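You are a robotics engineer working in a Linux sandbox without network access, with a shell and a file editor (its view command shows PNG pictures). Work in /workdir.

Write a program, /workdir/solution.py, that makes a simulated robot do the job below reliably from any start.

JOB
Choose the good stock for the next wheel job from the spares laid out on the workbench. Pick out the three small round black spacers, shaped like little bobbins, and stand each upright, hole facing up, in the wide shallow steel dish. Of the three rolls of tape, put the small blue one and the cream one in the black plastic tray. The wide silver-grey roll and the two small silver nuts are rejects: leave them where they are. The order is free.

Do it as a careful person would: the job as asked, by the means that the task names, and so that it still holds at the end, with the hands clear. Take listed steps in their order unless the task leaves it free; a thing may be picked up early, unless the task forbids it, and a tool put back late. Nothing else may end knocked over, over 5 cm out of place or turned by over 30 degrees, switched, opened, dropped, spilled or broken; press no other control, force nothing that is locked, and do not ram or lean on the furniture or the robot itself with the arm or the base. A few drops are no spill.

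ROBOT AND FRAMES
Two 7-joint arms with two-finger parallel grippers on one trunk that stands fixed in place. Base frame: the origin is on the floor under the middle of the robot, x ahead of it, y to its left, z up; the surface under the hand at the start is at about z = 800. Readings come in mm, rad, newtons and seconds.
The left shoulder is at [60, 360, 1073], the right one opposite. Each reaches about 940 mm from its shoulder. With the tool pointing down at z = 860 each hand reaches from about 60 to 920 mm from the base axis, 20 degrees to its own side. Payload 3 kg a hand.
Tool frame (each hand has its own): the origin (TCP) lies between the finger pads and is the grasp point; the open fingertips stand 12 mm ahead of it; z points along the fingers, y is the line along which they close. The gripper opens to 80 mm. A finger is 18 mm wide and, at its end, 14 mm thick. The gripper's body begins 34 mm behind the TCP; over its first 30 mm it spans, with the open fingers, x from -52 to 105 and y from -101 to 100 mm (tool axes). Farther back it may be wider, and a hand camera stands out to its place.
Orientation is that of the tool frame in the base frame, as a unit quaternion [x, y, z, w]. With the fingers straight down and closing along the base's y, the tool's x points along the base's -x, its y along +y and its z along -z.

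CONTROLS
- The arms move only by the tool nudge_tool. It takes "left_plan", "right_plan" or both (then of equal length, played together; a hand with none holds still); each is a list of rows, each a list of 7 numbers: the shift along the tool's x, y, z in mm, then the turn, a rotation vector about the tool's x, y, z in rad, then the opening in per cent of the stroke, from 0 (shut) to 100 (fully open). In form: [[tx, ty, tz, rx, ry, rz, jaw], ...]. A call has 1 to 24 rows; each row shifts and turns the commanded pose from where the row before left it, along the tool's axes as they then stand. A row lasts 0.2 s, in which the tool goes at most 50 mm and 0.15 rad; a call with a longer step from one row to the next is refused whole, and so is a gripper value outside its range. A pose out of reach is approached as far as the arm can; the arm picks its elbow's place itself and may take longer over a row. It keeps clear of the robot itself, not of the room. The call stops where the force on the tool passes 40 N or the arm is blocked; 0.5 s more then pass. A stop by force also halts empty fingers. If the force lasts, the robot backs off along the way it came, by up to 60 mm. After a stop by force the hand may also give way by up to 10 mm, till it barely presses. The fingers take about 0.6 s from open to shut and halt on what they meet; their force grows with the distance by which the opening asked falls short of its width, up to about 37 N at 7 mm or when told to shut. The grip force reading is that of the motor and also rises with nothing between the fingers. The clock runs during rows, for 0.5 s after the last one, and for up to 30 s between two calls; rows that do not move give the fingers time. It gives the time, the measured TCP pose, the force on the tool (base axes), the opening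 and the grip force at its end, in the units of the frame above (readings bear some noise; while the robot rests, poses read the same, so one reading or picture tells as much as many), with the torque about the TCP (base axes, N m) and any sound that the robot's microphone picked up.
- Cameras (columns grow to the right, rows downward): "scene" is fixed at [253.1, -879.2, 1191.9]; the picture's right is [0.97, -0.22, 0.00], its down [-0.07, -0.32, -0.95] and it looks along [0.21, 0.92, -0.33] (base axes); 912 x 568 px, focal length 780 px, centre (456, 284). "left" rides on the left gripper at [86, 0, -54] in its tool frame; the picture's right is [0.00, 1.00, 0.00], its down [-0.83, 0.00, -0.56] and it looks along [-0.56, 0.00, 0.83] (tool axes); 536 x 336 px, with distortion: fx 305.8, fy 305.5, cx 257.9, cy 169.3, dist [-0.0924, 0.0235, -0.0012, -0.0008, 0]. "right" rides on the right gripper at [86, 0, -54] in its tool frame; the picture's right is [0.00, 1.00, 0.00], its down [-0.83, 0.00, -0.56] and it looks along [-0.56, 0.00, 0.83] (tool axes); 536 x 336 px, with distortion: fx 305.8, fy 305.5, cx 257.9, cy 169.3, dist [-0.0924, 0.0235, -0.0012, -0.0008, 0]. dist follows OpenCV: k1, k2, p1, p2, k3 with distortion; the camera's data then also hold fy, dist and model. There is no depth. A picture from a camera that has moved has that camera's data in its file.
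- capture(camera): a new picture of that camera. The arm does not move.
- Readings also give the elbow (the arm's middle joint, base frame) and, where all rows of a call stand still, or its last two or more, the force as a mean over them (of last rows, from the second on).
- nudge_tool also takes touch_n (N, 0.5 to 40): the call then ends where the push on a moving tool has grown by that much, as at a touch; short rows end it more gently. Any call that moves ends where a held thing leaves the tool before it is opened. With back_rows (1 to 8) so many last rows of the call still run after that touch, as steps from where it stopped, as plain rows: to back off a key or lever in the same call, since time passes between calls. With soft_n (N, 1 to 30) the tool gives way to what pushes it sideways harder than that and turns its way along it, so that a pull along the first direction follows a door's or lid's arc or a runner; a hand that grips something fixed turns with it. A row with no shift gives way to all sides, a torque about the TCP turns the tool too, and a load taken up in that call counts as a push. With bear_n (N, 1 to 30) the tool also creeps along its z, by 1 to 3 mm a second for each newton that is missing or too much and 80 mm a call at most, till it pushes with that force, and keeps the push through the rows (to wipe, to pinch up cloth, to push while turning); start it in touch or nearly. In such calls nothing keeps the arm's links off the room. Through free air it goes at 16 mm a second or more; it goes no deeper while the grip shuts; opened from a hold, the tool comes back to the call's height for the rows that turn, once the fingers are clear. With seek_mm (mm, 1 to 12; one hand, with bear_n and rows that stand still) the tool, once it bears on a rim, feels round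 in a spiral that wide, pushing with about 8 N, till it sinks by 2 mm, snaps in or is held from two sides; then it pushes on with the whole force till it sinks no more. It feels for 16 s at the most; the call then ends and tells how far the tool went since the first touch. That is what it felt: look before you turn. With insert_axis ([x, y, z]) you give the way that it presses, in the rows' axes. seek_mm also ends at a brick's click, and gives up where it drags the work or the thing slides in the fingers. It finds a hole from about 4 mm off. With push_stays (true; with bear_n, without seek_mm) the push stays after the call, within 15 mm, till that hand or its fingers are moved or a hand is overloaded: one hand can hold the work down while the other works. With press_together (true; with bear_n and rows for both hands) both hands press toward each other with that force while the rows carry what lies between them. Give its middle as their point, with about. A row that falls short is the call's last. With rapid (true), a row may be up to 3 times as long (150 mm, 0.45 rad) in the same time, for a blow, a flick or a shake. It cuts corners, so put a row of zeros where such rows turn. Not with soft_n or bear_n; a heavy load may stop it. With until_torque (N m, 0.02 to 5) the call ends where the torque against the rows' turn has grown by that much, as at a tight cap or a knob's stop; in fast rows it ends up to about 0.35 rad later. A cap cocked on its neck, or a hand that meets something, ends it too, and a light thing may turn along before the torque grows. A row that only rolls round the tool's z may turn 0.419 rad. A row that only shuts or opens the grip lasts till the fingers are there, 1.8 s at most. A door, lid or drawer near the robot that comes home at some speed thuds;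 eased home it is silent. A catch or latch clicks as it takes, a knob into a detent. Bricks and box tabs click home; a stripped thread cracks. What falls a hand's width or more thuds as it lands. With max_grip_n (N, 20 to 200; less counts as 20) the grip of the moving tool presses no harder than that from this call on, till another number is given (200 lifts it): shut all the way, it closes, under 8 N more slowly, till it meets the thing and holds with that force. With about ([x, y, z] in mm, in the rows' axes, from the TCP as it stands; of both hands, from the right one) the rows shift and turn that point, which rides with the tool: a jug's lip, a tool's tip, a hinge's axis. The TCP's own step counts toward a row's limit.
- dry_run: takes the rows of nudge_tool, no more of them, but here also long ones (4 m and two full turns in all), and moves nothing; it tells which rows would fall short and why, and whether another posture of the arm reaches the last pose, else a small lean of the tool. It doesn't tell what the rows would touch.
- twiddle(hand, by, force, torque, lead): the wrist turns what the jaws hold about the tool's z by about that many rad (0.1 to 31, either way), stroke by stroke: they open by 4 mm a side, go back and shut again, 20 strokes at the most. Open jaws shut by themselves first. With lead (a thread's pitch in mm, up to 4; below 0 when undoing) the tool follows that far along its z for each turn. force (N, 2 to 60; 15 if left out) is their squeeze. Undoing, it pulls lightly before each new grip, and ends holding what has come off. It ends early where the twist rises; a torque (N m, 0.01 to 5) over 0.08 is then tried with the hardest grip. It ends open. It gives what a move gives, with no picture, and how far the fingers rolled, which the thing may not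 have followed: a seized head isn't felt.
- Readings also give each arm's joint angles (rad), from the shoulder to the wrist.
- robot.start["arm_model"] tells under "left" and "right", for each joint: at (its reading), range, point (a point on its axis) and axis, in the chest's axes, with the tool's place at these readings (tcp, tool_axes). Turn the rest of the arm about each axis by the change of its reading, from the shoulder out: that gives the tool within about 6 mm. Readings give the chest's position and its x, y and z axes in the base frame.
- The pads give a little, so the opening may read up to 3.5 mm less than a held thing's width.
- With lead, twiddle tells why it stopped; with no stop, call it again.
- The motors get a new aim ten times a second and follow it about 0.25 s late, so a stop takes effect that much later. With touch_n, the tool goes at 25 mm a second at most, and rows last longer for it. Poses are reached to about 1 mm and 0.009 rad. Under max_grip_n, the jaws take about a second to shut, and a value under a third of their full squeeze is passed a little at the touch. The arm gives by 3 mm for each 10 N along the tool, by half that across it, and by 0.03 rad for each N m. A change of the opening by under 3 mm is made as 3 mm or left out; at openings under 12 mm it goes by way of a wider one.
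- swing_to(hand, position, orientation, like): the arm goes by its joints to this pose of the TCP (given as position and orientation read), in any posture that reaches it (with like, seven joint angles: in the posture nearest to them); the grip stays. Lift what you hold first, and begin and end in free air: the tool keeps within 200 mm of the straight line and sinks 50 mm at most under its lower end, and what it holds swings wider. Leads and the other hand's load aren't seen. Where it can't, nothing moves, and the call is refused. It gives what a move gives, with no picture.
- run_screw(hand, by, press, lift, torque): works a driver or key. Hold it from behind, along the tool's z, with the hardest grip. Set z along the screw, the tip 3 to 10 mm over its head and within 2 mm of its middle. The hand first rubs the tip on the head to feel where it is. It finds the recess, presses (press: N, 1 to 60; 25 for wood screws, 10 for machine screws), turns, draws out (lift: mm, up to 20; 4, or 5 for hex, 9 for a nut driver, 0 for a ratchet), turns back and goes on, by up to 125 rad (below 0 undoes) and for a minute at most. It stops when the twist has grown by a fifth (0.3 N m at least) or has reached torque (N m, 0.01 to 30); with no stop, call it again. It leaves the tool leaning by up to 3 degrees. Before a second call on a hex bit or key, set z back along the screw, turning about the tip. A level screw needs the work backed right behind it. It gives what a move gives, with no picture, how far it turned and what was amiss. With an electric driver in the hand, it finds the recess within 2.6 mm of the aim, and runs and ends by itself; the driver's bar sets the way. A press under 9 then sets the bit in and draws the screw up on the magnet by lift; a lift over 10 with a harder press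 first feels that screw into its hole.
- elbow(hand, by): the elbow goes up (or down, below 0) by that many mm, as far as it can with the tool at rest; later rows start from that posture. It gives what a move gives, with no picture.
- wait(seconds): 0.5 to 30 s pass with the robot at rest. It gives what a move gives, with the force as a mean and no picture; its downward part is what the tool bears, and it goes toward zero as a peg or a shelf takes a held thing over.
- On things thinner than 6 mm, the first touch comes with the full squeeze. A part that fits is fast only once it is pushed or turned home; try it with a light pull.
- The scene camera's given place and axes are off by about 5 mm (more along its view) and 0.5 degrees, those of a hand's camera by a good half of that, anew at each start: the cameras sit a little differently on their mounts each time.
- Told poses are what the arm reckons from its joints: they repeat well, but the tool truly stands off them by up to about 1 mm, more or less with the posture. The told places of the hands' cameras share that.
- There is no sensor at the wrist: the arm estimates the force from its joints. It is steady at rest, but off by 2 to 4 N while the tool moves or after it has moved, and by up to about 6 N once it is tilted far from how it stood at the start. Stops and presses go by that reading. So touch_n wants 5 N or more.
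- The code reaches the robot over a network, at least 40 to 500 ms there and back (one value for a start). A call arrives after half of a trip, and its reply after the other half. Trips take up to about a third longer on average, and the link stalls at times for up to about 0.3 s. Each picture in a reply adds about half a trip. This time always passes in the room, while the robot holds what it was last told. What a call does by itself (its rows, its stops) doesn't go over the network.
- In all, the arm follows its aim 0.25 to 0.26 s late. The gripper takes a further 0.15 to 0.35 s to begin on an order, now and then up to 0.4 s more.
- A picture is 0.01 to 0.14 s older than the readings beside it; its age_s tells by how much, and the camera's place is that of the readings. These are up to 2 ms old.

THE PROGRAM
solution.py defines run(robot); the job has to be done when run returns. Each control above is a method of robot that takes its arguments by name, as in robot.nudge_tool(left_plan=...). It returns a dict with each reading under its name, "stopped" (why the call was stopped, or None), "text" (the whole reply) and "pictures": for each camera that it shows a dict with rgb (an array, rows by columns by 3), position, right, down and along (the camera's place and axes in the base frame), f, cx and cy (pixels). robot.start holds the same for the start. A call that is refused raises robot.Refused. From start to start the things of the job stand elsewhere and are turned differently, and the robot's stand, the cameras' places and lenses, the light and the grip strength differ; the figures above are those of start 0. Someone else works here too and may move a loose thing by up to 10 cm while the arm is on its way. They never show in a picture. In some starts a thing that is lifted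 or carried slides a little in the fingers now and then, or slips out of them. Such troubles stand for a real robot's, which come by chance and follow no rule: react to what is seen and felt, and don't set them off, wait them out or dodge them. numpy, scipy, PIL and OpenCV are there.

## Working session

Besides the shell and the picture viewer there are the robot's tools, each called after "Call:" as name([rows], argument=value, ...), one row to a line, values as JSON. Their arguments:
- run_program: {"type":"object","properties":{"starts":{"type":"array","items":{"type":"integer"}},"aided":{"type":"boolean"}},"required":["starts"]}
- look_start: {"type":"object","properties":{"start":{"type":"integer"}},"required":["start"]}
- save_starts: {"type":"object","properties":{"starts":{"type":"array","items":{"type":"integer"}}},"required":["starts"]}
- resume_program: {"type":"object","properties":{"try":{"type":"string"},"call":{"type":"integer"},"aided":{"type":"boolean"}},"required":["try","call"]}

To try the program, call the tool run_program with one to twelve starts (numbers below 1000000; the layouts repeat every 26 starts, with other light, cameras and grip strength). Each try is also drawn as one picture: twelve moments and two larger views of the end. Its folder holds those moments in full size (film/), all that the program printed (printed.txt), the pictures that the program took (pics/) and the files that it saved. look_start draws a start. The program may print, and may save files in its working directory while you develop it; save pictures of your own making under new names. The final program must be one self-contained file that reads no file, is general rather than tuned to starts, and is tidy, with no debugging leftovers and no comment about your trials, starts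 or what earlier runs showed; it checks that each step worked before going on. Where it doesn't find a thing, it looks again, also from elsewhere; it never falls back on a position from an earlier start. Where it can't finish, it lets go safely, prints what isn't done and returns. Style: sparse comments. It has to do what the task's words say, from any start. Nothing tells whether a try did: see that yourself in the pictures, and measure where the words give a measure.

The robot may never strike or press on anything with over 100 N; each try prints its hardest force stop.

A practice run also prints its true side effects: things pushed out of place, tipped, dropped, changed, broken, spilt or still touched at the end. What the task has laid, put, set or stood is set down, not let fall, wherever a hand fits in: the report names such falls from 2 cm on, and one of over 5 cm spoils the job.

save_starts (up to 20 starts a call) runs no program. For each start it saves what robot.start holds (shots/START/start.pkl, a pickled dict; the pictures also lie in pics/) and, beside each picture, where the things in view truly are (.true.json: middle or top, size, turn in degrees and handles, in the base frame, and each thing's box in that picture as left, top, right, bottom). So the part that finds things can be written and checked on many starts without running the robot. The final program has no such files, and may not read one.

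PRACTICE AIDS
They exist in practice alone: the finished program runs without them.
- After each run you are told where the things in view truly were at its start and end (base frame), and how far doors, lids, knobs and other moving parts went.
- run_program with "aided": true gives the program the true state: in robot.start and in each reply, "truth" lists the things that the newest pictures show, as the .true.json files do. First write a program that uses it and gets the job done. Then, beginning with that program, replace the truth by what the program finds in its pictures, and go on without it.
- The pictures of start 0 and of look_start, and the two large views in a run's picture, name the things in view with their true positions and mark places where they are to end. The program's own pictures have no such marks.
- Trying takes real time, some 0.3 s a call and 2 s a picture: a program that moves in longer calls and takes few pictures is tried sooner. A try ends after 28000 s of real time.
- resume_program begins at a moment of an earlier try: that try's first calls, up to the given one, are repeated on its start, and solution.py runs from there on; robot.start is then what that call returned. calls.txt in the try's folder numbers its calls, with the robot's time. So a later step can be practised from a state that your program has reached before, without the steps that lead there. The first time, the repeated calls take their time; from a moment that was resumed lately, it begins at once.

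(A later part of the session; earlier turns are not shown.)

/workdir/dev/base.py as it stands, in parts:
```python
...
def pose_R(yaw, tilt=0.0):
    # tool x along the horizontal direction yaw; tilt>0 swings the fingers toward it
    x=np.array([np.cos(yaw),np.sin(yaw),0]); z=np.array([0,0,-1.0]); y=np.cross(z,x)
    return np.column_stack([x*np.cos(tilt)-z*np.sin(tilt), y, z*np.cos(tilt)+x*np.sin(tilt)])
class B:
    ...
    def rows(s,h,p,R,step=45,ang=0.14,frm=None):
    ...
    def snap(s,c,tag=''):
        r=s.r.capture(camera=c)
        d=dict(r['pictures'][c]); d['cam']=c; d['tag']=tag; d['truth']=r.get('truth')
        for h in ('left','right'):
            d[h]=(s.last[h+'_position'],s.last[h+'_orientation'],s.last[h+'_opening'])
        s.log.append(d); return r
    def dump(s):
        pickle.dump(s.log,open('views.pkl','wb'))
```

Call:
run_program(starts=[0], aided=true)

```text
start 0: the program ran to its end; ended at 76 s after 66 calls; force stops 0; side effects: none; picture: runs/003_start0/film.png
truly, at the start (base frame, mm): hub spacer middle [339.0, 227.0, 805.0], turned -152.0 degrees; dish top [517.0, -343.0, 814.0], turned -75.0 degrees; hub spacer middle [542.0, -36.0, 805.0], turned -107.0 degrees; hub spacer middle [398.0, -112.0, 805.0], turned -127.0 degrees; insulating tape middle [557.0, 55.0, 809.0], turned 65.0 degrees; tray top [809.0, 244.0, 804.0], turned 167.0 degrees; masking tape middle [428.0, 289.0, 812.0], turned -170.0 degrees; duct tape middle [415.0, 128.0, 824.0], turned 104.0 degrees; spare eight mm nut middle [598.0, 319.0, 803.0], turned 116.0 degrees; spare eight mm nut middle [509.0, -83.0, 803.0], turned -176.0 degrees; parts dish middle [517.0, -343.0, 821.0], turned -75.0 degrees; parts tray middle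 [809.0, 244.0, 820.0], turned 167.0 degrees
truly, at the end (base frame, mm): hub spacer middle [339.0, 227.0, 805.0], turned -152.0 degrees; dish top [517.0, -343.0, 814.0], turned -75.0 degrees; hub spacer middle [542.0, -36.0, 805.0], turned -107.0 degrees; hub spacer middle [517.0, -343.0, 819.0], turned -126.0 degrees; insulating tape middle [557.0, 55.0, 809.0], turned 65.0 degrees; tray top [809.0, 244.0, 804.0], turned 167.0 degrees; masking tape middle [428.0, 289.0, 812.0], turned -170.0 degrees; duct tape middle [415.0, 128.0, 824.0], turned 104.0 degrees; spare eight mm nut middle [598.0, 319.0, 803.0], turned 116.0 degrees; spare eight mm nut middle [509.0, -83.0, 803.0], turned -176.0 degrees; parts tray middle [809.0, 244.0, 820.0], turned 167.0 degrees; parts dish middle [517.0, -343.0, 821.0], turned -75.0 degrees; wooden chock middle [727.0, -509.0, 838.0], turned -94.0 degrees
est axes: [[1.0, 0.0, 0.0], [0.0, 1.0, 0.0], [0.0, 0.0, 1.0]]
right go [ 398. -112.  880.] err [-1.  -0.1 -0.4] 0.007 F [1.0, -0.4, 0.1] q [0.375, -0.007, 0.26, 2.67, -0.002, 0.476, 0.632] clk 53.8 []
right go [ 517. -343.  880.] err [-0.6 -0.5 -0.3] 0.007 F [-0.7, -2.1, -0.4] q [0.07, 0.084, -0.033, 2.548, 0.007, 0.51, 0.037] clk 57.0 []
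right go [ 517. -343.  836.] err [ 0.1 -0.2 -0.3] 0.005 F [-0.8, -1.8, 2.5] q [0.066, 0.206, -0.028, 2.543, 0.019, 0.389, 0.021] clk 58.9 []
STOP stopped in row 5 (right hand): the force on the tool changed by as much as was asked; the commanded pose now lies on the row's line, as far along as the tool got
right go [ 517. -343.  810.] err [ 0.2  0.  18.9] 0.005 F [0.1, -2.7, 2.2] q [0.066, 0.225, -0.026, 2.539, 0.019, 0.374, 0.019] clk 60.7 []
right grip 35 27.8 0.1 None 61.9
right go [ 517. -343.  900.] err [-0.5  0.   0. ] 0.007 F [-0.4, -2.3, 0.5] q [0.07, 0.033, -0.031, 2.538, -0.003, 0.574, 0.045] clk 63.3 []
right go [ 477. -343.  980.] err [ 0.9 -0.2 -0.1] 0.005 F [1.0, -3.8, 0.8] q [0.068, -0.257, -0.028, 2.609, -0.01, 0.789, 0.052] clk 64.7 []
[{'name': 'hub spacer', 'centre': [339.0, 227.0, 805.0], 'size': [16.0, 16.0, 10.0], 'yaw': -152.0, 'tilt': 0, 'foot_top_z': [800.0, 810.0]}, {'name': 'hub spacer', 'centre': [542.0, -36.0, 805.0], 'size': [16.0, 16.0, 10.0], 'yaw': -107.0, 'tilt': 0, 'foot_top_z': [800.0, 810.0]}, {'name': 'hub spacer', 'centre': [517.0, -343.0, 819.0], 'size': [16.0, 16.0, 10.0], 'yaw': -126.0, 'tilt': 0, 'foot_top_z': [814.0, 824.0]}]
left grip 0 0.0 25.8 None 66.6
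left go [769. 244. 900.] err [ 0.1 -0.2 -0.3] 0.002 F [0.7, 0.8, -0.3] q [0.096, 0.714, 0.086, 1.466, -0.066, 0.967, 0.197] clk 68.9 []
left go [769. 244. 830.] err [ 0.5 -0.3  0.4] 0.002 F [-0.7, 1.9, -0.4] q [0.101, 0.822, 0.077, 1.468, -0.073, 0.852, 0.202] clk 70.0 []
STOP stopped in row 10 (left hand): the force on the tool changed by as much as was asked; the commanded pose now lies on the row's line, as far along as the tool got
left go [769. 244. 800.] err [ 0.4 -0.2 16.8] 0.002 F [0.3, 1.8, 0.2] q [0.103, 0.846, 0.075, 1.464, -0.075, 0.833, 0.202] clk 72.6 []
  touched [769.4, 243.8, 816.8] [0.3, 1.8, 0.2]
   wait [769.4, 243.8, 816.8] [0.4, 1.8, -0.1]
left go [769. 244. 830.] err [-0.1 -0.3 -0.9] 0.002 F [0.6, 1.4, 0.8] q [0.103, 0.822, 0.075, 1.471, -0.073, 0.848, 0.202] clk 74.7 []
left go [769. 244. 950.] err [-0.1  0.4  1. ] 0.002 F [1.4, 1.5, 1.0] q [0.098, 0.646, 0.084, 1.443, -0.058, 1.056, 0.192] clk 75.9 []
```

```bash
cd /workdir; grep -E "touched|wait|grip " runs/003_start0/printed.txt | cut -c1-150; python3 - <<'E'
import pickle,numpy as np
from PIL import Image
V=pickle.load(open('runs/003_start0/views.pkl','rb'))
H=[v for v in V if v['cam']!='scene']
W=Image.new('RGB',(536*3,336*4))
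for i,v in enumerate(H[:12]):
    W.paste(Image.fromarray(v['rgb']),((i%3)*536,(i//3)*336))
W.save('/tmp/a.png'); print(len(H))
E
```

```text
right grip 0 0.0 28.4 None 3.6
  touched [517.5, -342.6, 826.3] [1.5, -1.9, 1.6]
   wait [517.6, -342.5, 826.3] [1.1, -2.1, 2.1]
  touched [542.1, -343.3, 826.3] [-1.7, -2.2, 2.8]
   wait [542.2, -343.3, 826.3] [-1.9, -2.2, 2.7]
  touched [481.9, -343.4, 826.4] [1.2, -1.2, 1.2]
   wait [482.0, -343.3, 826.3] [1.1, -1.6, 1.1]
  touched [516.9, -307.9, 826.3] [-1.1, -1.8, 2.3]
   wait [517.0, -307.8, 826.2] [-0.8, -1.8, 2.1]
  touched [559.2, -343.5, 826.1] [2.0, -2.9, 2.7]
   wait [559.3, -343.5, 826.0] [1.6, -3.1, 3.1]
  touched [420.4, -190.0, 812.3] [0.8, -1.7, 2.7]
   wait [420.4, -190.0, 812.2] [0.7, -1.8, 2.9]
right grip 50 40.0 0.1 None 44.2
right grip 0 14.8 37.3 None 52.4
right grip 35 27.8 0.1 None 61.9
left grip 0 0.0 25.8 None 66.6
  touched [769.4, 243.8, 816.8] [0.3, 1.8, 0.2]
   wait [769.4, 243.8, 816.8] [0.4, 1.8, -0.1]
13
```

View /tmp/a.png

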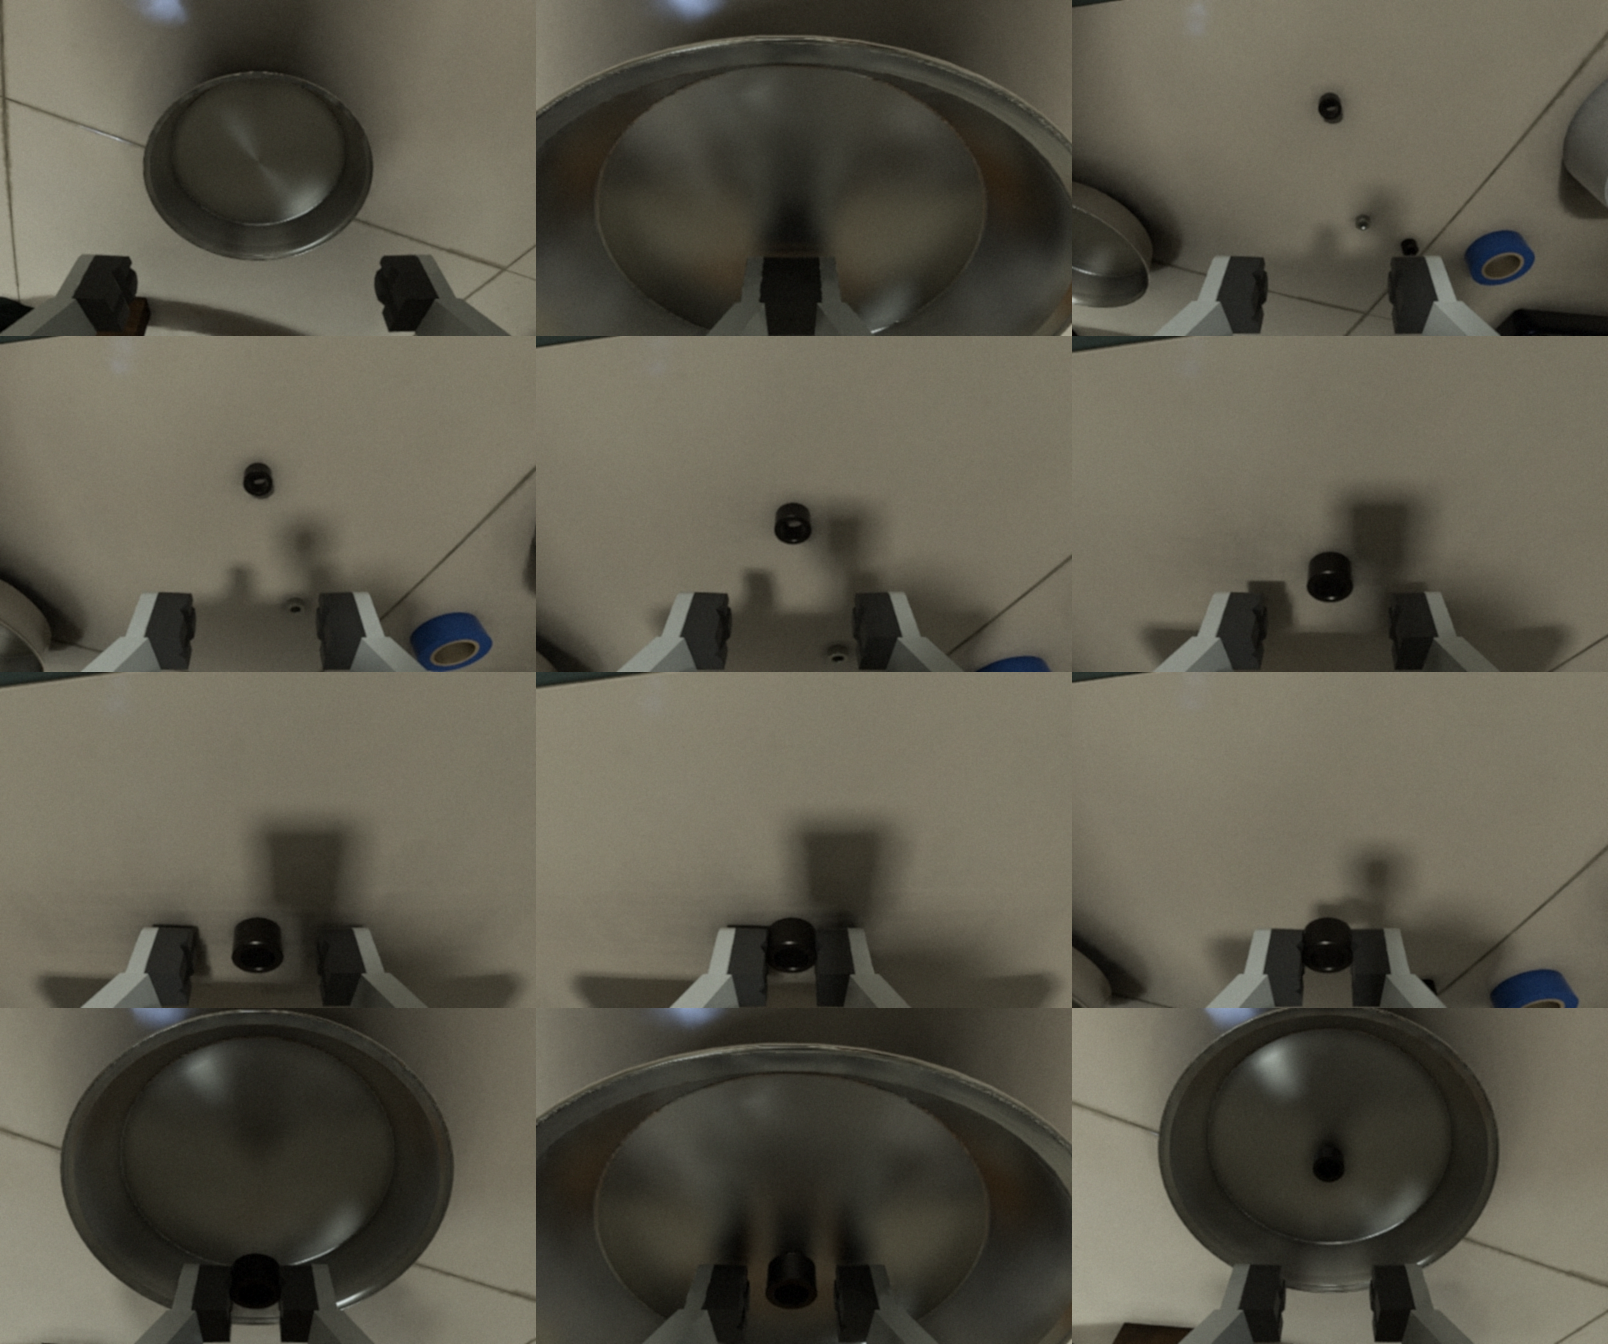

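```bash
cd /workdir; cat > dev/geom.py <<'E'
import pickle,numpy as np,cv2
from scipy.spatial.transform import Rotation as Rot
def proj(v,P):
    d=P-v['position']; z=d@v['along']
    return np.stack([v['f']*(d@v['right'])/z+v['cx'],v['f']*(d@v['down'])/z+v['cy']],-1)
out=[]
for s,h,ax in ((6,'left',0),(2,'left',0),(4,'right',1),(3,'right',1)):
    st=pickle.load(open(f'shots/{s}/start.pkl','rb')); v=st['pictures']['scene']
    p=np.array(st[h+'_position']);R=Rot.from_quat(st[h+'_orientation']).as_matrix()
    k=3
    a,z=np.meshgrid(np.arange(-130*k,130*k)/k,np.arange(-130*k,20*k)/k)
    P=p+a[...,None]*R[:,ax]+z[...,None]*R[:,2]
    uv=proj(v,P).astype(np.float32)
    im=cv2.remap(v['rgb'],uv[...,0],uv[...,1],cv2.INTER_CUBIC)
    im=np.clip(im*1.5,0,255).astype(np.uint8)
    for g in range(-120,130,20):
        cv2.line(im,((g+130)*k,0),((g+130)*k,999),(0,255,0) if g==0 else (0,110,0),1); cv2.putText(im,str(g),((g+130)*k+2,445),0,.4,(255,255,0))
    for g in range(-120,21,20):
        cv2.line(im,(0,(g+130)*k),(999,(g+130)*k),(0,255,0) if g==0 else (0,110,0),1); cv2.putText(im,str(g),(2,(g+130)*k-2),0,.4,(255,255,0))
    out.append(im)
cv2.imwrite('/tmp/a.png',np.vstack([np.hstack(out[:2]),np.hstack(out[2:])])[...,::-1])
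E
python3 dev/geom.py
```

```text
(no output)
```

View /tmp/a.png

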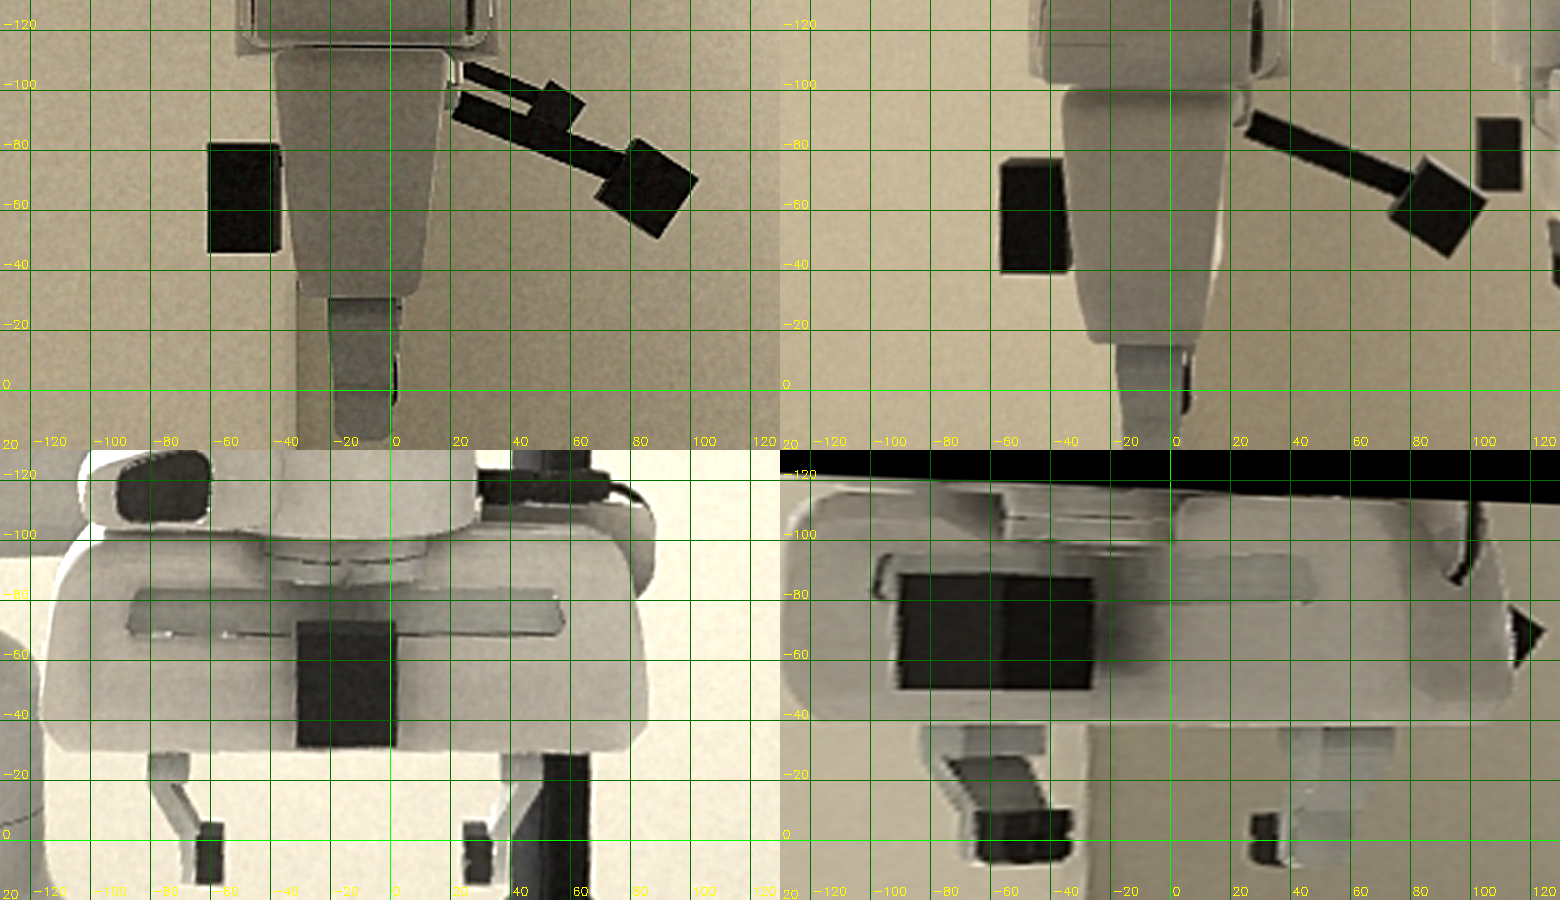

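```bash
cd /workdir; cat dev/base.py > solution.py; cat >> solution.py <<'E'
def run(robot):
    b=B(robot)
    b.jaw={'left':0,'right':0}
    for x,z,tilt,yl,yr in ((430,1160,25,400,-100),(430,1160,25,100,-400),(640,1160,8,100,-400),(640,1160,8,400,-100)):
        R=pose_R(np.pi,np.radians(tilt))
        a=b.rows('left',np.array([x,yl,z]),R); c=b.rows('right',np.array([x,yr,z]),R)
        n=max(len(a),len(c))
        a+= [[0]*7]*(n-len(a)); c+=[[0]*7]*(n-len(c))
        b.last=robot.nudge_tool(left_plan=a,right_plan=c)
        print(b.last['stopped'],b.last['left_position'],b.last['right_position'])
        b.snap('left','survey'); b.snap('right','survey')
    b.snap('scene','survey')
    b.dump()
E
```

```text
(no output)
```

Call:
run_program(starts=[0,1,2,3,4,5,6,7,8,9,10,11], aided=true)

```text
start 0: the program ran to its end; ended at 12 s after 13 calls; force stops 0; side effects: none; picture: runs/004_start0/film.png
truly, at the start (base frame, mm): hub spacer middle [339.0, 227.0, 805.0], turned -152.0 degrees; dish top [517.0, -343.0, 814.0], turned -75.0 degrees; hub spacer middle [542.0, -36.0, 805.0], turned -107.0 degrees; hub spacer middle [398.0, -112.0, 805.0], turned -127.0 degrees; insulating tape middle [557.0, 55.0, 809.0], turned 65.0 degrees; tray top [809.0, 244.0, 804.0], turned 167.0 degrees; masking tape middle [428.0, 289.0, 812.0], turned -170.0 degrees; duct tape middle [415.0, 128.0, 824.0], turned 104.0 degrees; spare eight mm nut middle [598.0, 319.0, 803.0], turned 116.0 degrees; spare eight mm nut middle [509.0, -83.0, 803.0], turned -176.0 degrees; parts dish middle [517.0, -343.0, 821.0], turned -75.0 degrees; parts tray middle [809.0, 244.0, 820.0], turned 167.0 degrees
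truly, at the end (base frame, mm): hub spacer middle [339.0, 227.0, 805.0], turned -152.0 degrees; dish top [517.0, -343.0, 814.0], turned -75.0 degrees; hub spacer middle [542.0, -36.0, 805.0], turned -107.0 degrees; hub spacer middle [398.0, -112.0, 805.0], turned -127.0 degrees; insulating tape middle [557.0, 55.0, 809.0], turned 65.0 degrees; tray top [809.0, 244.0, 804.0], turned 167.0 degrees; masking tape middle [428.0, 289.0, 812.0], turned -170.0 degrees; duct tape middle [415.0, 128.0, 824.0], turned 104.0 degrees; spare eight mm nut middle [598.0, 319.0, 803.0], turned 116.0 degrees; spare eight mm nut middle [509.0, -83.0, 803.0], turned -176.0 degrees; parts tray middle [809.0, 244.0, 820.0], turned 167.0 degrees; parts dish middle [517.0, -343.0, 821.0], turned -75.0 degrees
None [430.3, 399.6, 1159.8] [430.7, -100.8, 1159.4]
None [428.2, 100.4, 1158.4] [429.9, -399.3, 1160.0]
None [639.9, 99.3, 1160.6] [639.8, -400.5, 1160.5]
None [640.1, 398.9, 1159.5] [640.4, -102.4, 1160.2]

start 1: the program ran to its end; ended at 15 s after 13 calls; force stops 0; side effects: none; picture: runs/004_start1/film.png
truly, at the start (base frame, mm): hub spacer middle [584.0, 90.0, 805.0], turned -29.0 degrees; dish top [937.0, -332.0, 814.0], turned -53.0 degrees; hub spacer middle [422.0, 110.0, 805.0], turned -143.0 degrees; hub spacer middle [627.0, 44.0, 805.0], turned 78.0 degrees; insulating tape middle [620.0, -297.0, 809.0], turned 133.0 degrees; tray top [868.0, 304.0, 804.0], turned -123.0 degrees; masking tape middle [398.0, -2.0, 812.0], turned -49.0 degrees; duct tape middle [533.0, -90.0, 824.0], turned 142.0 degrees; spare eight mm nut middle [644.0, 232.0, 803.0], turned 108.0 degrees; spare eight mm nut middle [718.0, 59.0, 803.0], turned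 -174.0 degrees; parts dish middle [937.0, -332.0, 821.0], turned -53.0 degrees
truly, at the end (base frame, mm): hub spacer middle [584.0, 90.0, 805.0], turned -29.0 degrees; dish top [937.0, -332.0, 814.0], turned -53.0 degrees; hub spacer middle [422.0, 110.0, 805.0], turned -143.0 degrees; hub spacer middle [627.0, 44.0, 805.0], turned 78.0 degrees; insulating tape middle [620.0, -297.0, 809.0], turned 133.0 degrees; tray top [868.0, 304.0, 804.0], turned -123.0 degrees; masking tape middle [398.0, -2.0, 812.0], turned -49.0 degrees; duct tape middle [533.0, -90.0, 824.0], turned 142.0 degrees; spare eight mm nut middle [644.0, 232.0, 803.0], turned 108.0 degrees; spare eight mm nut middle [718.0, 59.0, 803.0], turned -174.0 degrees; parts tray middle [868.0, 304.0, 820.0], turned -123.0 degrees
None [430.0, 399.7, 1159.9] [430.3, -100.4, 1159.8]
None [428.2, 100.1, 1159.7] [430.5, -399.9, 1160.2]
None [639.6, 98.9, 1160.1] [640.9, -400.8, 1158.9]
None [638.1, 401.8, 1158.9] [639.7, -98.3, 1160.4]

start 2: the program ran to its end; ended at 11 s after 13 calls; force stops 0; side effects: none; picture: runs/004_start2/film.png
truly, at the start (base frame, mm): hub spacer middle [513.0, 87.0, 805.0], turned 48.0 degrees; dish top [899.0, -432.0, 814.0], turned 104.0 degrees; hub spacer middle [641.0, -152.0, 805.0], turned 156.0 degrees; hub spacer middle [768.0, -122.0, 805.0], turned 17.0 degrees; insulating tape middle [594.0, -251.0, 809.0], turned 152.0 degrees; tray top [783.0, 314.0, 804.0], turned -33.0 degrees; masking tape middle [405.0, 74.0, 812.0], turned 49.0 degrees; duct tape middle [534.0, -74.0, 824.0], turned 103.0 degrees; spare eight mm nut middle [684.0, -52.0, 803.0], turned 62.0 degrees; spare eight mm nut middle [912.0, -58.0, 803.0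], turned 107.0 degrees; parts tray middle [783.0, 314.0, 820.0], turned -33.0 degrees
truly, at the end (base frame, mm): hub spacer middle [513.0, 87.0, 805.0], turned 48.0 degrees; dish top [899.0, -432.0, 814.0], turned 104.0 degrees; hub spacer middle [641.0, -152.0, 805.0], turned 156.0 degrees; hub spacer middle [768.0, -122.0, 805.0], turned 17.0 degrees; insulating tape middle [594.0, -251.0, 809.0], turned 152.0 degrees; tray top [783.0, 314.0, 804.0], turned -33.0 degrees; masking tape middle [405.0, 74.0, 812.0], turned 49.0 degrees; duct tape middle [534.0, -74.0, 824.0], turned 103.0 degrees; spare eight mm nut middle [684.0, -52.0, 803.0], turned 62.0 degrees; spare eight mm nut middle [912.0, -58.0, 803.0], turned 107.0 degrees; parts tray middle [783.0, 314.0, 820.0], turned -33.0 degrees
None [429.3, 400.4, 1160.0] [430.4, -99.9, 1159.4]
None [431.1, 99.4, 1158.8] [428.9, -400.0, 1160.1]
None [639.3, 101.1, 1160.5] [640.3, -400.6, 1160.1]
None [640.6, 399.4, 1158.6] [640.4, -101.0, 1160.2]

start 3: the program ran to its end; ended at 11 s after 13 calls; force stops 0; side effects: none; picture: runs/004_start3/film.png
truly, at the start (base frame, mm): hub spacer middle [443.0, 445.0, 805.0], turned -2.0 degrees; hub spacer middle [577.0, 249.0, 805.0], turned 129.0 degrees; hub spacer middle [586.0, -1.0, 805.0], turned -12.0 degrees; insulating tape middle [461.0, -123.0, 809.0], turned -89.0 degrees; tray top [840.0, 288.0, 804.0], turned 159.0 degrees; masking tape middle [466.0, 274.0, 812.0], turned 162.0 degrees; duct tape middle [456.0, 58.0, 824.0], turned 95.0 degrees; spare eight mm nut middle [571.0, 376.0, 803.0], turned 31.0 degrees; spare eight mm nut middle [495.0, -39.0, 803.0], turned -141.0 degrees; wooden chock middle [717.0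, -399.0, 838.0], turned -94.0 degrees
truly, at the end (base frame, mm): hub spacer middle [443.0, 445.0, 805.0], turned -2.0 degrees; hub spacer middle [577.0, 249.0, 805.0], turned 129.0 degrees; hub spacer middle [586.0, -1.0, 805.0], turned -12.0 degrees; insulating tape middle [461.0, -123.0, 809.0], turned -89.0 degrees; tray top [840.0, 288.0, 804.0], turned 159.0 degrees; masking tape middle [466.0, 274.0, 812.0], turned 162.0 degrees; duct tape middle [456.0, 58.0, 824.0], turned 95.0 degrees; spare eight mm nut middle [571.0, 376.0, 803.0], turned 31.0 degrees; spare eight mm nut middle [495.0, -39.0, 803.0], turned -141.0 degrees; parts tray middle [840.0, 288.0, 820.0], turned 159.0 degrees; wooden chock middle [717.0, -399.0, 838.0], turned -94.0 degrees
truly, parts that move: freehub body turns from 0 (shut) to 360 (open) degrees: 0 at the start, 0 to 0 on the way, 0 at the end
None [429.9, 400.2, 1160.1] [430.3, -99.9, 1160.6]
None [430.7, 101.1, 1160.2] [430.8, -399.0, 1158.8]
None [640.9, 101.2, 1159.5] [639.3, -400.9, 1160.9]
None [639.4, 396.3, 1160.5] [640.3, -101.6, 1159.5]

start 4: the program ran to its end; ended at 10 s after 13 calls; force stops 0; side effects: none; picture: runs/004_start4/film.png
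truly, at the start (base frame, mm): hub spacer middle [502.0, 85.0, 805.0], turned -61.0 degrees; dish top [858.0, -218.0, 814.0], turned -124.0 degrees; hub spacer middle [481.0, 118.0, 805.0], turned -1.0 degrees; hub spacer middle [759.0, -46.0, 805.0], turned 57.0 degrees; insulating tape middle [538.0, -82.0, 809.0], turned 117.0 degrees; tray top [644.0, 421.0, 804.0], turned 0.0 degrees; masking tape middle [282.0, 151.0, 812.0], turned -39.0 degrees; duct tape middle [400.0, 17.0, 824.0], turned -77.0 degrees; spare eight mm nut middle [566.0, 173.0, 803.0], turned -82.0 degrees; spare eight mm nut middle [441.0, 148.0, 803.0], turned 58.0 degrees; parts tray middle [644.0, 421.0, 820.0], turned 0.0 degrees; parts dish middle [858.0, -218.0, 821.0], turned -124.0 degrees
truly, at the end (base frame, mm): hub spacer middle [502.0, 85.0, 805.0], turned -61.0 degrees; dish top [858.0, -218.0, 814.0], turned -124.0 degrees; hub spacer middle [481.0, 118.0, 805.0], turned -1.0 degrees; hub spacer middle [759.0, -46.0, 805.0], turned 57.0 degrees; insulating tape middle [538.0, -82.0, 809.0], turned 117.0 degrees; tray top [644.0, 421.0, 804.0], turned 0.0 degrees; masking tape middle [282.0, 151.0, 812.0], turned -39.0 degrees; duct tape middle [400.0, 17.0, 824.0], turned -77.0 degrees; spare eight mm nut middle [566.0, 173.0, 803.0], turned -82.0 degrees; spare eight mm nut middle [441.0, 148.0, 803.0], turned 58.0 degrees; parts tray middle [644.0, 421.0, 820.0], turned 0.0 degrees; parts dish middle [858.0, -218.0, 821.0], turned -124.0 degrees
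None [430.0, 400.2, 1160.4] [430.3, -100.8, 1160.1]
None [429.8, 99.2, 1159.7] [427.6, -399.7, 1160.1]
None [640.8, 102.4, 1161.0] [640.6, -399.8, 1159.8]
None [640.1, 399.2, 1159.1] [639.6, -100.7, 1159.7]

start 5: the program ran to its end; ended at 9 s after 13 calls; force stops 0; side effects: none; picture: runs/004_start5/film.png
truly, at the start (base frame, mm): hub spacer middle [528.0, 278.0, 805.0], turned 22.0 degrees; dish top [826.0, -252.0, 814.0], turned 12.0 degrees; hub spacer middle [448.0, 79.0, 805.0], turned -28.0 degrees; hub spacer middle [882.0, -131.0, 805.0], turned -174.0 degrees; insulating tape middle [558.0, -190.0, 809.0], turned -98.0 degrees; tray top [797.0, 361.0, 804.0], turned -78.0 degrees; masking tape middle [353.0, 163.0, 812.0], turned -53.0 degrees; duct tape middle [615.0, -47.0, 824.0], turned 129.0 degrees; spare eight mm nut middle [461.0, -13.0, 803.0], turned 30.0 degrees; spare eight mm nut middle [916.0, 78.0, 803.0], turned -179.0 degrees; parts tray middle [797.0, 361.0, 820.0], turned -78.0 degrees; parts dish middle [826.0, -252.0, 821.0], turned 12.0 degrees
truly, at the end (base frame, mm): hub spacer middle [528.0, 278.0, 805.0], turned 22.0 degrees; dish top [826.0, -252.0, 814.0], turned 12.0 degrees; hub spacer middle [448.0, 79.0, 805.0], turned -28.0 degrees; hub spacer middle [882.0, -131.0, 805.0], turned -174.0 degrees; insulating tape middle [558.0, -190.0, 809.0], turned -98.0 degrees; tray top [797.0, 361.0, 804.0], turned -78.0 degrees; masking tape middle [353.0, 163.0, 812.0], turned -53.0 degrees; duct tape middle [615.0, -47.0, 824.0], turned 129.0 degrees; spare eight mm nut middle [461.0, -13.0, 803.0], turned 30.0 degrees; spare eight mm nut middle [916.0, 78.0, 803.0], turned -179.0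 degrees; parts tray middle [797.0, 361.0, 820.0], turned -78.0 degrees; parts dish middle [826.0, -252.0, 821.0], turned 12.0 degrees
None [430.4, 400.3, 1160.3] [429.7, -100.2, 1159.7]
None [428.9, 98.6, 1157.6] [429.3, -400.3, 1159.8]
None [639.9, 100.1, 1161.3] [640.0, -399.5, 1160.2]
None [639.8, 400.0, 1160.1] [641.2, -99.3, 1160.0]

start 6: the program ran to its end; ended at 14 s after 13 calls; force stops 0; side effects: none; picture: runs/004_start6/film.png
truly, at the start (base frame, mm): hub spacer middle [469.0, 211.0, 805.0], turned -62.0 degrees; dish top [933.0, -349.0, 814.0], turned 132.0 degrees; hub spacer middle [440.0, 7.0, 805.0], turned -126.0 degrees; hub spacer middle [589.0, 17.0, 805.0], turned 49.0 degrees; insulating tape middle [744.0, -59.0, 809.0], turned -58.0 degrees; tray top [844.0, 323.0, 804.0], turned -32.0 degrees; masking tape middle [494.0, 99.0, 812.0], turned 135.0 degrees; duct tape middle [526.0, -79.0, 824.0], turned -84.0 degrees; spare eight mm nut middle [691.0, 19.0, 803.0], turned -118.0 degrees; spare eight mm nut middle [824.0, -169.0, 803.0], turned -144.0 degrees; parts tray middle [844.0, 323.0, 820.0], turned -32.0 degrees
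truly, at the end (base frame, mm): hub spacer middle [469.0, 211.0, 805.0], turned -62.0 degrees; dish top [933.0, -349.0, 814.0], turned 132.0 degrees; hub spacer middle [440.0, 7.0, 805.0], turned -126.0 degrees; hub spacer middle [589.0, 17.0, 805.0], turned 49.0 degrees; insulating tape middle [744.0, -59.0, 809.0], turned -58.0 degrees; tray top [844.0, 323.0, 804.0], turned -32.0 degrees; masking tape middle [494.0, 99.0, 812.0], turned 135.0 degrees; duct tape middle [526.0, -79.0, 824.0], turned -84.0 degrees; spare eight mm nut middle [691.0, 19.0, 803.0], turned -118.0 degrees; spare eight mm nut middle [824.0, -169.0, 803.0], turned -144.0 degrees; parts tray middle [844.0, 323.0, 820.0], turned -32.0 degrees
None [430.0, 399.7, 1160.1] [429.7, -99.8, 1160.4]
None [428.8, 100.3, 1158.0] [429.8, -400.2, 1159.1]
None [639.8, 100.2, 1159.9] [640.0, -399.6, 1160.7]
None [640.2, 397.8, 1158.2] [640.3, -102.3, 1158.1]

start 7: the program ran to its end; ended at 11 s after 13 calls; force stops 0; side effects: none; picture: runs/004_start7/film.png
truly, at the start (base frame, mm): hub spacer middle [467.0, 242.0, 805.0], turned -77.0 degrees; dish top [723.0, -247.0, 814.0], turned -2.0 degrees; hub spacer middle [770.0, -37.0, 805.0], turned -75.0 degrees; hub spacer middle [814.0, -50.0, 805.0], turned 10.0 degrees; insulating tape middle [856.0, -101.0, 809.0], turned 133.0 degrees; tray top [698.0, 342.0, 804.0], turned 123.0 degrees; masking tape middle [387.0, 85.0, 812.0], turned 42.0 degrees; duct tape middle [517.0, -72.0, 824.0], turned 140.0 degrees; spare eight mm nut middle [629.0, -137.0, 803.0], turned 52.0 degrees; spare eight mm nut middle [634.0, -37.0, 803.0], turned 166.0 degrees; parts dish middle [723.0, -247.0, 821.0], turned -2.0 degrees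; parts tray middle [698.0, 342.0, 820.0], turned 123.0 degrees
truly, at the end (base frame, mm): hub spacer middle [467.0, 242.0, 805.0], turned -77.0 degrees; dish top [723.0, -247.0, 814.0], turned -2.0 degrees; hub spacer middle [770.0, -37.0, 805.0], turned -75.0 degrees; hub spacer middle [814.0, -50.0, 805.0], turned 10.0 degrees; insulating tape middle [856.0, -101.0, 809.0], turned 133.0 degrees; tray top [698.0, 342.0, 804.0], turned 123.0 degrees; masking tape middle [387.0, 85.0, 812.0], turned 42.0 degrees; duct tape middle [517.0, -72.0, 824.0], turned 140.0 degrees; spare eight mm nut middle [629.0, -137.0, 803.0], turned 52.0 degrees; spare eight mm nut middle [634.0, -37.0, 803.0], turned 166.0 degrees; parts tray middle [698.0, 342.0, 820.0], turned 123.0 degrees; parts dish middle [723.0, -247.0, 821.0], turned -2.0 degrees
None [429.9, 400.4, 1160.3] [430.3, -99.8, 1159.8]
None [430.3, 100.9, 1159.2] [430.8, -398.8, 1159.3]
None [640.0, 99.6, 1160.1] [639.3, -401.3, 1159.9]
None [640.0, 396.5, 1158.6] [639.4, -100.0, 1160.4]

start 8: the program ran to its end; ended at 13 s after 13 calls; force stops 0; side effects: none; picture: runs/004_start8/film.png
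truly, at the start (base frame, mm): hub spacer middle [654.0, -140.0, 805.0], turned -4.0 degrees; dish top [874.0, -589.0, 814.0], turned 51.0 degrees; hub spacer middle [463.0, 41.0, 805.0], turned 104.0 degrees; hub spacer middle [703.0, -193.0, 805.0], turned 134.0 degrees; insulating tape middle [511.0, -265.0, 809.0], turned -28.0 degrees; tray top [809.0, 94.0, 804.0], turned 151.0 degrees; masking tape middle [307.0, 2.0, 812.0], turned -144.0 degrees; duct tape middle [560.0, -95.0, 824.0], turned -49.0 degrees; spare eight mm nut middle [478.0, -136.0, 803.0], turned -68.0 degrees; spare eight mm nut middle [580.0, -349.0, 803.0], turned 33.0 degrees
truly, at the end (base frame, mm): hub spacer middle [654.0, -140.0, 805.0], turned -4.0 degrees; dish top [874.0, -589.0, 814.0], turned 51.0 degrees; hub spacer middle [463.0, 41.0, 805.0], turned 104.0 degrees; hub spacer middle [703.0, -193.0, 805.0], turned 134.0 degrees; insulating tape middle [511.0, -265.0, 809.0], turned -28.0 degrees; tray top [809.0, 94.0, 804.0], turned 151.0 degrees; masking tape middle [307.0, 2.0, 812.0], turned -144.0 degrees; duct tape middle [560.0, -95.0, 824.0], turned -49.0 degrees; spare eight mm nut middle [478.0, -136.0, 803.0], turned -68.0 degrees; spare eight mm nut middle [580.0, -349.0, 803.0], turned 33.0 degrees; parts tray middle [809.0, 94.0, 820.0], turned 151.0 degrees
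None [430.0, 400.9, 1160.2] [429.5, -100.3, 1160.3]
None [430.2, 99.9, 1158.9] [430.3, -398.4, 1158.3]
None [639.3, 98.7, 1160.0] [638.6, -401.6, 1161.1]
None [639.3, 399.0, 1160.2] [642.4, -101.2, 1161.0]

start 9: the program ran to its end; ended at 14 s after 13 calls; force stops 0; side effects: none; picture: runs/004_start9/film.png
truly, at the start (base frame, mm): hub spacer middle [536.0, 152.0, 805.0], turned 172.0 degrees; dish top [884.0, -399.0, 814.0], turned -74.0 degrees; hub spacer middle [778.0, -89.0, 805.0], turned 75.0 degrees; hub spacer middle [828.0, -139.0, 805.0], turned 152.0 degrees; insulating tape middle [676.0, -1.0, 809.0], turned -69.0 degrees; tray top [789.0, 393.0, 804.0], turned 141.0 degrees; masking tape middle [388.0, 168.0, 812.0], turned -155.0 degrees; duct tape middle [581.0, -167.0, 824.0], turned -148.0 degrees; spare eight mm nut middle [611.0, 89.0, 803.0], turned -114.0 degrees; spare eight mm nut middle [583.0, 28.0, 803.0], turned -173.0 degrees; parts tray middle [789.0, 393.0, 820.0], turned 141.0 degrees; parts dish middle [884.0, -399.0, 821.0], turned -74.0 degrees
truly, at the end (base frame, mm): hub spacer middle [536.0, 152.0, 805.0], turned 172.0 degrees; dish top [884.0, -399.0, 814.0], turned -74.0 degrees; hub spacer middle [778.0, -89.0, 805.0], turned 75.0 degrees; hub spacer middle [828.0, -139.0, 805.0], turned 152.0 degrees; insulating tape middle [676.0, -1.0, 809.0], turned -69.0 degrees; tray top [789.0, 393.0, 804.0], turned 141.0 degrees; masking tape middle [388.0, 168.0, 812.0], turned -155.0 degrees; duct tape middle [581.0, -167.0, 824.0], turned -148.0 degrees; spare eight mm nut middle [611.0, 89.0, 803.0], turned -114.0 degrees; spare eight mm nut middle [583.0, 28.0, 803.0], turned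 -173.0 degrees; parts tray middle [789.0, 393.0, 820.0], turned 141.0 degrees
None [430.2, 399.9, 1160.0] [429.2, -100.1, 1159.4]
None [429.7, 100.3, 1158.6] [430.9, -399.4, 1159.1]
None [640.3, 99.8, 1160.9] [640.0, -400.0, 1161.1]
None [639.5, 398.5, 1158.7] [640.6, -99.6, 1157.7]

start 10: the program ran to its end; ended at 11 s after 13 calls; force stops 0; side effects: none; picture: runs/004_start10/film.png
truly, at the start (base frame, mm): hub spacer middle [612.0, 91.0, 805.0], turned -48.0 degrees; dish top [737.0, -233.0, 814.0], turned 125.0 degrees; hub spacer middle [393.0, 185.0, 805.0], turned -36.0 degrees; hub spacer middle [600.0, -144.0, 805.0], turned -51.0 degrees; insulating tape middle [546.0, -100.0, 809.0], turned 134.0 degrees; tray top [715.0, 303.0, 804.0], turned 129.0 degrees; masking tape middle [307.0, 70.0, 812.0], turned 34.0 degrees; duct tape middle [442.0, -38.0, 824.0], turned -51.0 degrees; spare eight mm nut middle [405.0, 83.0, 803.0], turned 7.0 degrees; spare eight mm nut middle [593.0, -50.0, 803.0], turned 164.0 degrees; parts dish middle [737.0, -233.0, 821.0], turned 125.0 degrees; parts tray middle [715.0, 303.0, 820.0], turned 129.0 degrees
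truly, at the end (base frame, mm): hub spacer middle [612.0, 91.0, 805.0], turned -48.0 degrees; dish top [737.0, -233.0, 814.0], turned 125.0 degrees; hub spacer middle [393.0, 185.0, 805.0], turned -36.0 degrees; hub spacer middle [600.0, -144.0, 805.0], turned -51.0 degrees; insulating tape middle [546.0, -100.0, 809.0], turned 134.0 degrees; tray top [715.0, 303.0, 804.0], turned 129.0 degrees; masking tape middle [307.0, 70.0, 812.0], turned 34.0 degrees; duct tape middle [442.0, -38.0, 824.0], turned -51.0 degrees; spare eight mm nut middle [405.0, 83.0, 803.0], turned 7.0 degrees; spare eight mm nut middle [593.0, -50.0, 803.0], turned 164.0 degrees; parts tray middle [715.0, 303.0, 820.0], turned 129.0 degrees; parts dish middle [737.0, -233.0, 821.0], turned 125.0 degrees
None [429.9, 399.6, 1160.1] [428.8, -100.0, 1159.8]
None [431.2, 101.7, 1159.8] [430.9, -398.7, 1159.4]
None [638.6, 98.0, 1159.9] [638.7, -401.7, 1161.4]
None [640.6, 397.4, 1159.5] [639.6, -101.9, 1160.0]

start 11: the program ran to its end; ended at 11 s after 13 calls; force stops 0; side effects: none; picture: runs/004_start11/film.png
truly, at the start (base frame, mm): hub spacer middle [476.0, 249.0, 805.0], turned -1.0 degrees; dish top [919.0, -287.0, 814.0], turned 65.0 degrees; hub spacer middle [884.0, 148.0, 805.0], turned -149.0 degrees; hub spacer middle [813.0, -68.0, 805.0], turned 25.0 degrees; insulating tape middle [713.0, -39.0, 809.0], turned 107.0 degrees; tray top [770.0, 428.0, 804.0], turned 127.0 degrees; masking tape middle [364.0, 116.0, 812.0], turned -58.0 degrees; duct tape middle [620.0, 154.0, 824.0], turned -121.0 degrees; spare eight mm nut middle [436.0, 219.0, 803.0], turned -171.0 degrees; spare eight mm nut middle [785.0, 56.0, 803.0], turned 84.0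 degrees; parts tray middle [770.0, 428.0, 820.0], turned 127.0 degrees; parts dish middle [919.0, -287.0, 821.0], turned 65.0 degrees
truly, at the end (base frame, mm): hub spacer middle [476.0, 249.0, 805.0], turned -1.0 degrees; dish top [919.0, -287.0, 814.0], turned 65.0 degrees; hub spacer middle [884.0, 148.0, 805.0], turned -149.0 degrees; hub spacer middle [813.0, -68.0, 805.0], turned 25.0 degrees; insulating tape middle [713.0, -39.0, 809.0], turned 107.0 degrees; tray top [770.0, 428.0, 804.0], turned 127.0 degrees; masking tape middle [364.0, 116.0, 812.0], turned -58.0 degrees; duct tape middle [620.0, 154.0, 824.0], turned -121.0 degrees; spare eight mm nut middle [436.0, 219.0, 803.0], turned -171.0 degrees; spare eight mm nut middle [785.0, 56.0, 803.0], turned 84.0 degrees; parts tray middle [770.0, 428.0, 820.0], turned 127.0 degrees
None [430.3, 399.9, 1160.0] [430.1, -99.8, 1159.2]
None [430.4, 100.0, 1160.2] [429.2, -399.9, 1161.5]
None [639.7, 101.3, 1160.5] [639.3, -401.3, 1160.0]
None [639.9, 400.4, 1160.1] [639.4, -100.6, 1160.7]
```

```bash
cd /workdir; cat > dev/ortho.py <<'E'
import pickle,numpy as np,cv2,sys
def proj(v,P):
    d=P-v['position']; z=d@v['along']
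    x=(d@v['right'])/z; y=(d@v['down'])/z
    r2=x*x+y*y; ok=(z>20)&(r2<1.5)
    if 'dist' in v:
        k1,k2,p1,p2,k3=v['dist']; s=1+r2*(k1+r2*(k2+r2*k3))
        x,y=x*s+2*p1*x*y+p2*(r2+2*x*x), y*s+p1*(r2+2*y*y)+2*p2*x*y
    u=v['f']*x+v['cx']; w=v.get('fy',v['f'])*y+v['cy']
    H,W=v['rgb'].shape[:2]
    return u,w,ok&(u>0)&(u<W-1)&(w>0)&(w<H-1)
if __name__=='__main__':
    out=[]
    for s in sys.argv[1:]:
        V=pickle.load(open(f'runs/004_start{s}/views.pkl','rb'))
        X,Y=np.meshgrid(np.arange(1250,150,-2.5),np.arange(800,-800,-2.5),indexing='ij')
        P=np.stack([X,Y,0*X+810],-1); best=np.full(X.shape,-1.); M=np.zeros(X.shape+(3,),np.uint8)
        for v in V[:8]:
            u,w,ok=proj(v,P); ok&=~((w>235)&(abs(u-258)<75))
            im=cv2.remap(v['rgb'],u.astype('f4'),w.astype('f4'),cv2.INTER_LINEAR)
            q=np.where(ok,1/np.linalg.norm(P-v['position'],axis=-1),-2); m=q>best; M[m]=im[m]; best[m]=q[m]
        out.append(M)
    cv2.imwrite('/tmp/a.png',np.vstack([np.hstack(out[i:i+3]) for i in range(0,len(out),3)])[...,::-1])
E
python3 dev/ortho.py 0 1 3 4 6 8 9 10 11
```

```text
Traceback (most recent call last):
  File "/workdir/dev/ortho.py", line 19, in <module>
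    u,w,ok=proj(v,P); ok&=~((w>235)&(abs(u-258)<75))
           ~~~~^^^^^
  File "/workdir/dev/ortho.py", line 4, in proj
    x=(d@v['right'])/z; y=(d@v['down'])/z
       ~^~~~~~~~~~~
ValueError: setting an array element with a sequence. The requested array has an inhomogeneous shape after 1 dimensions. The detected shape was (3,) + inhomogeneous part.
```

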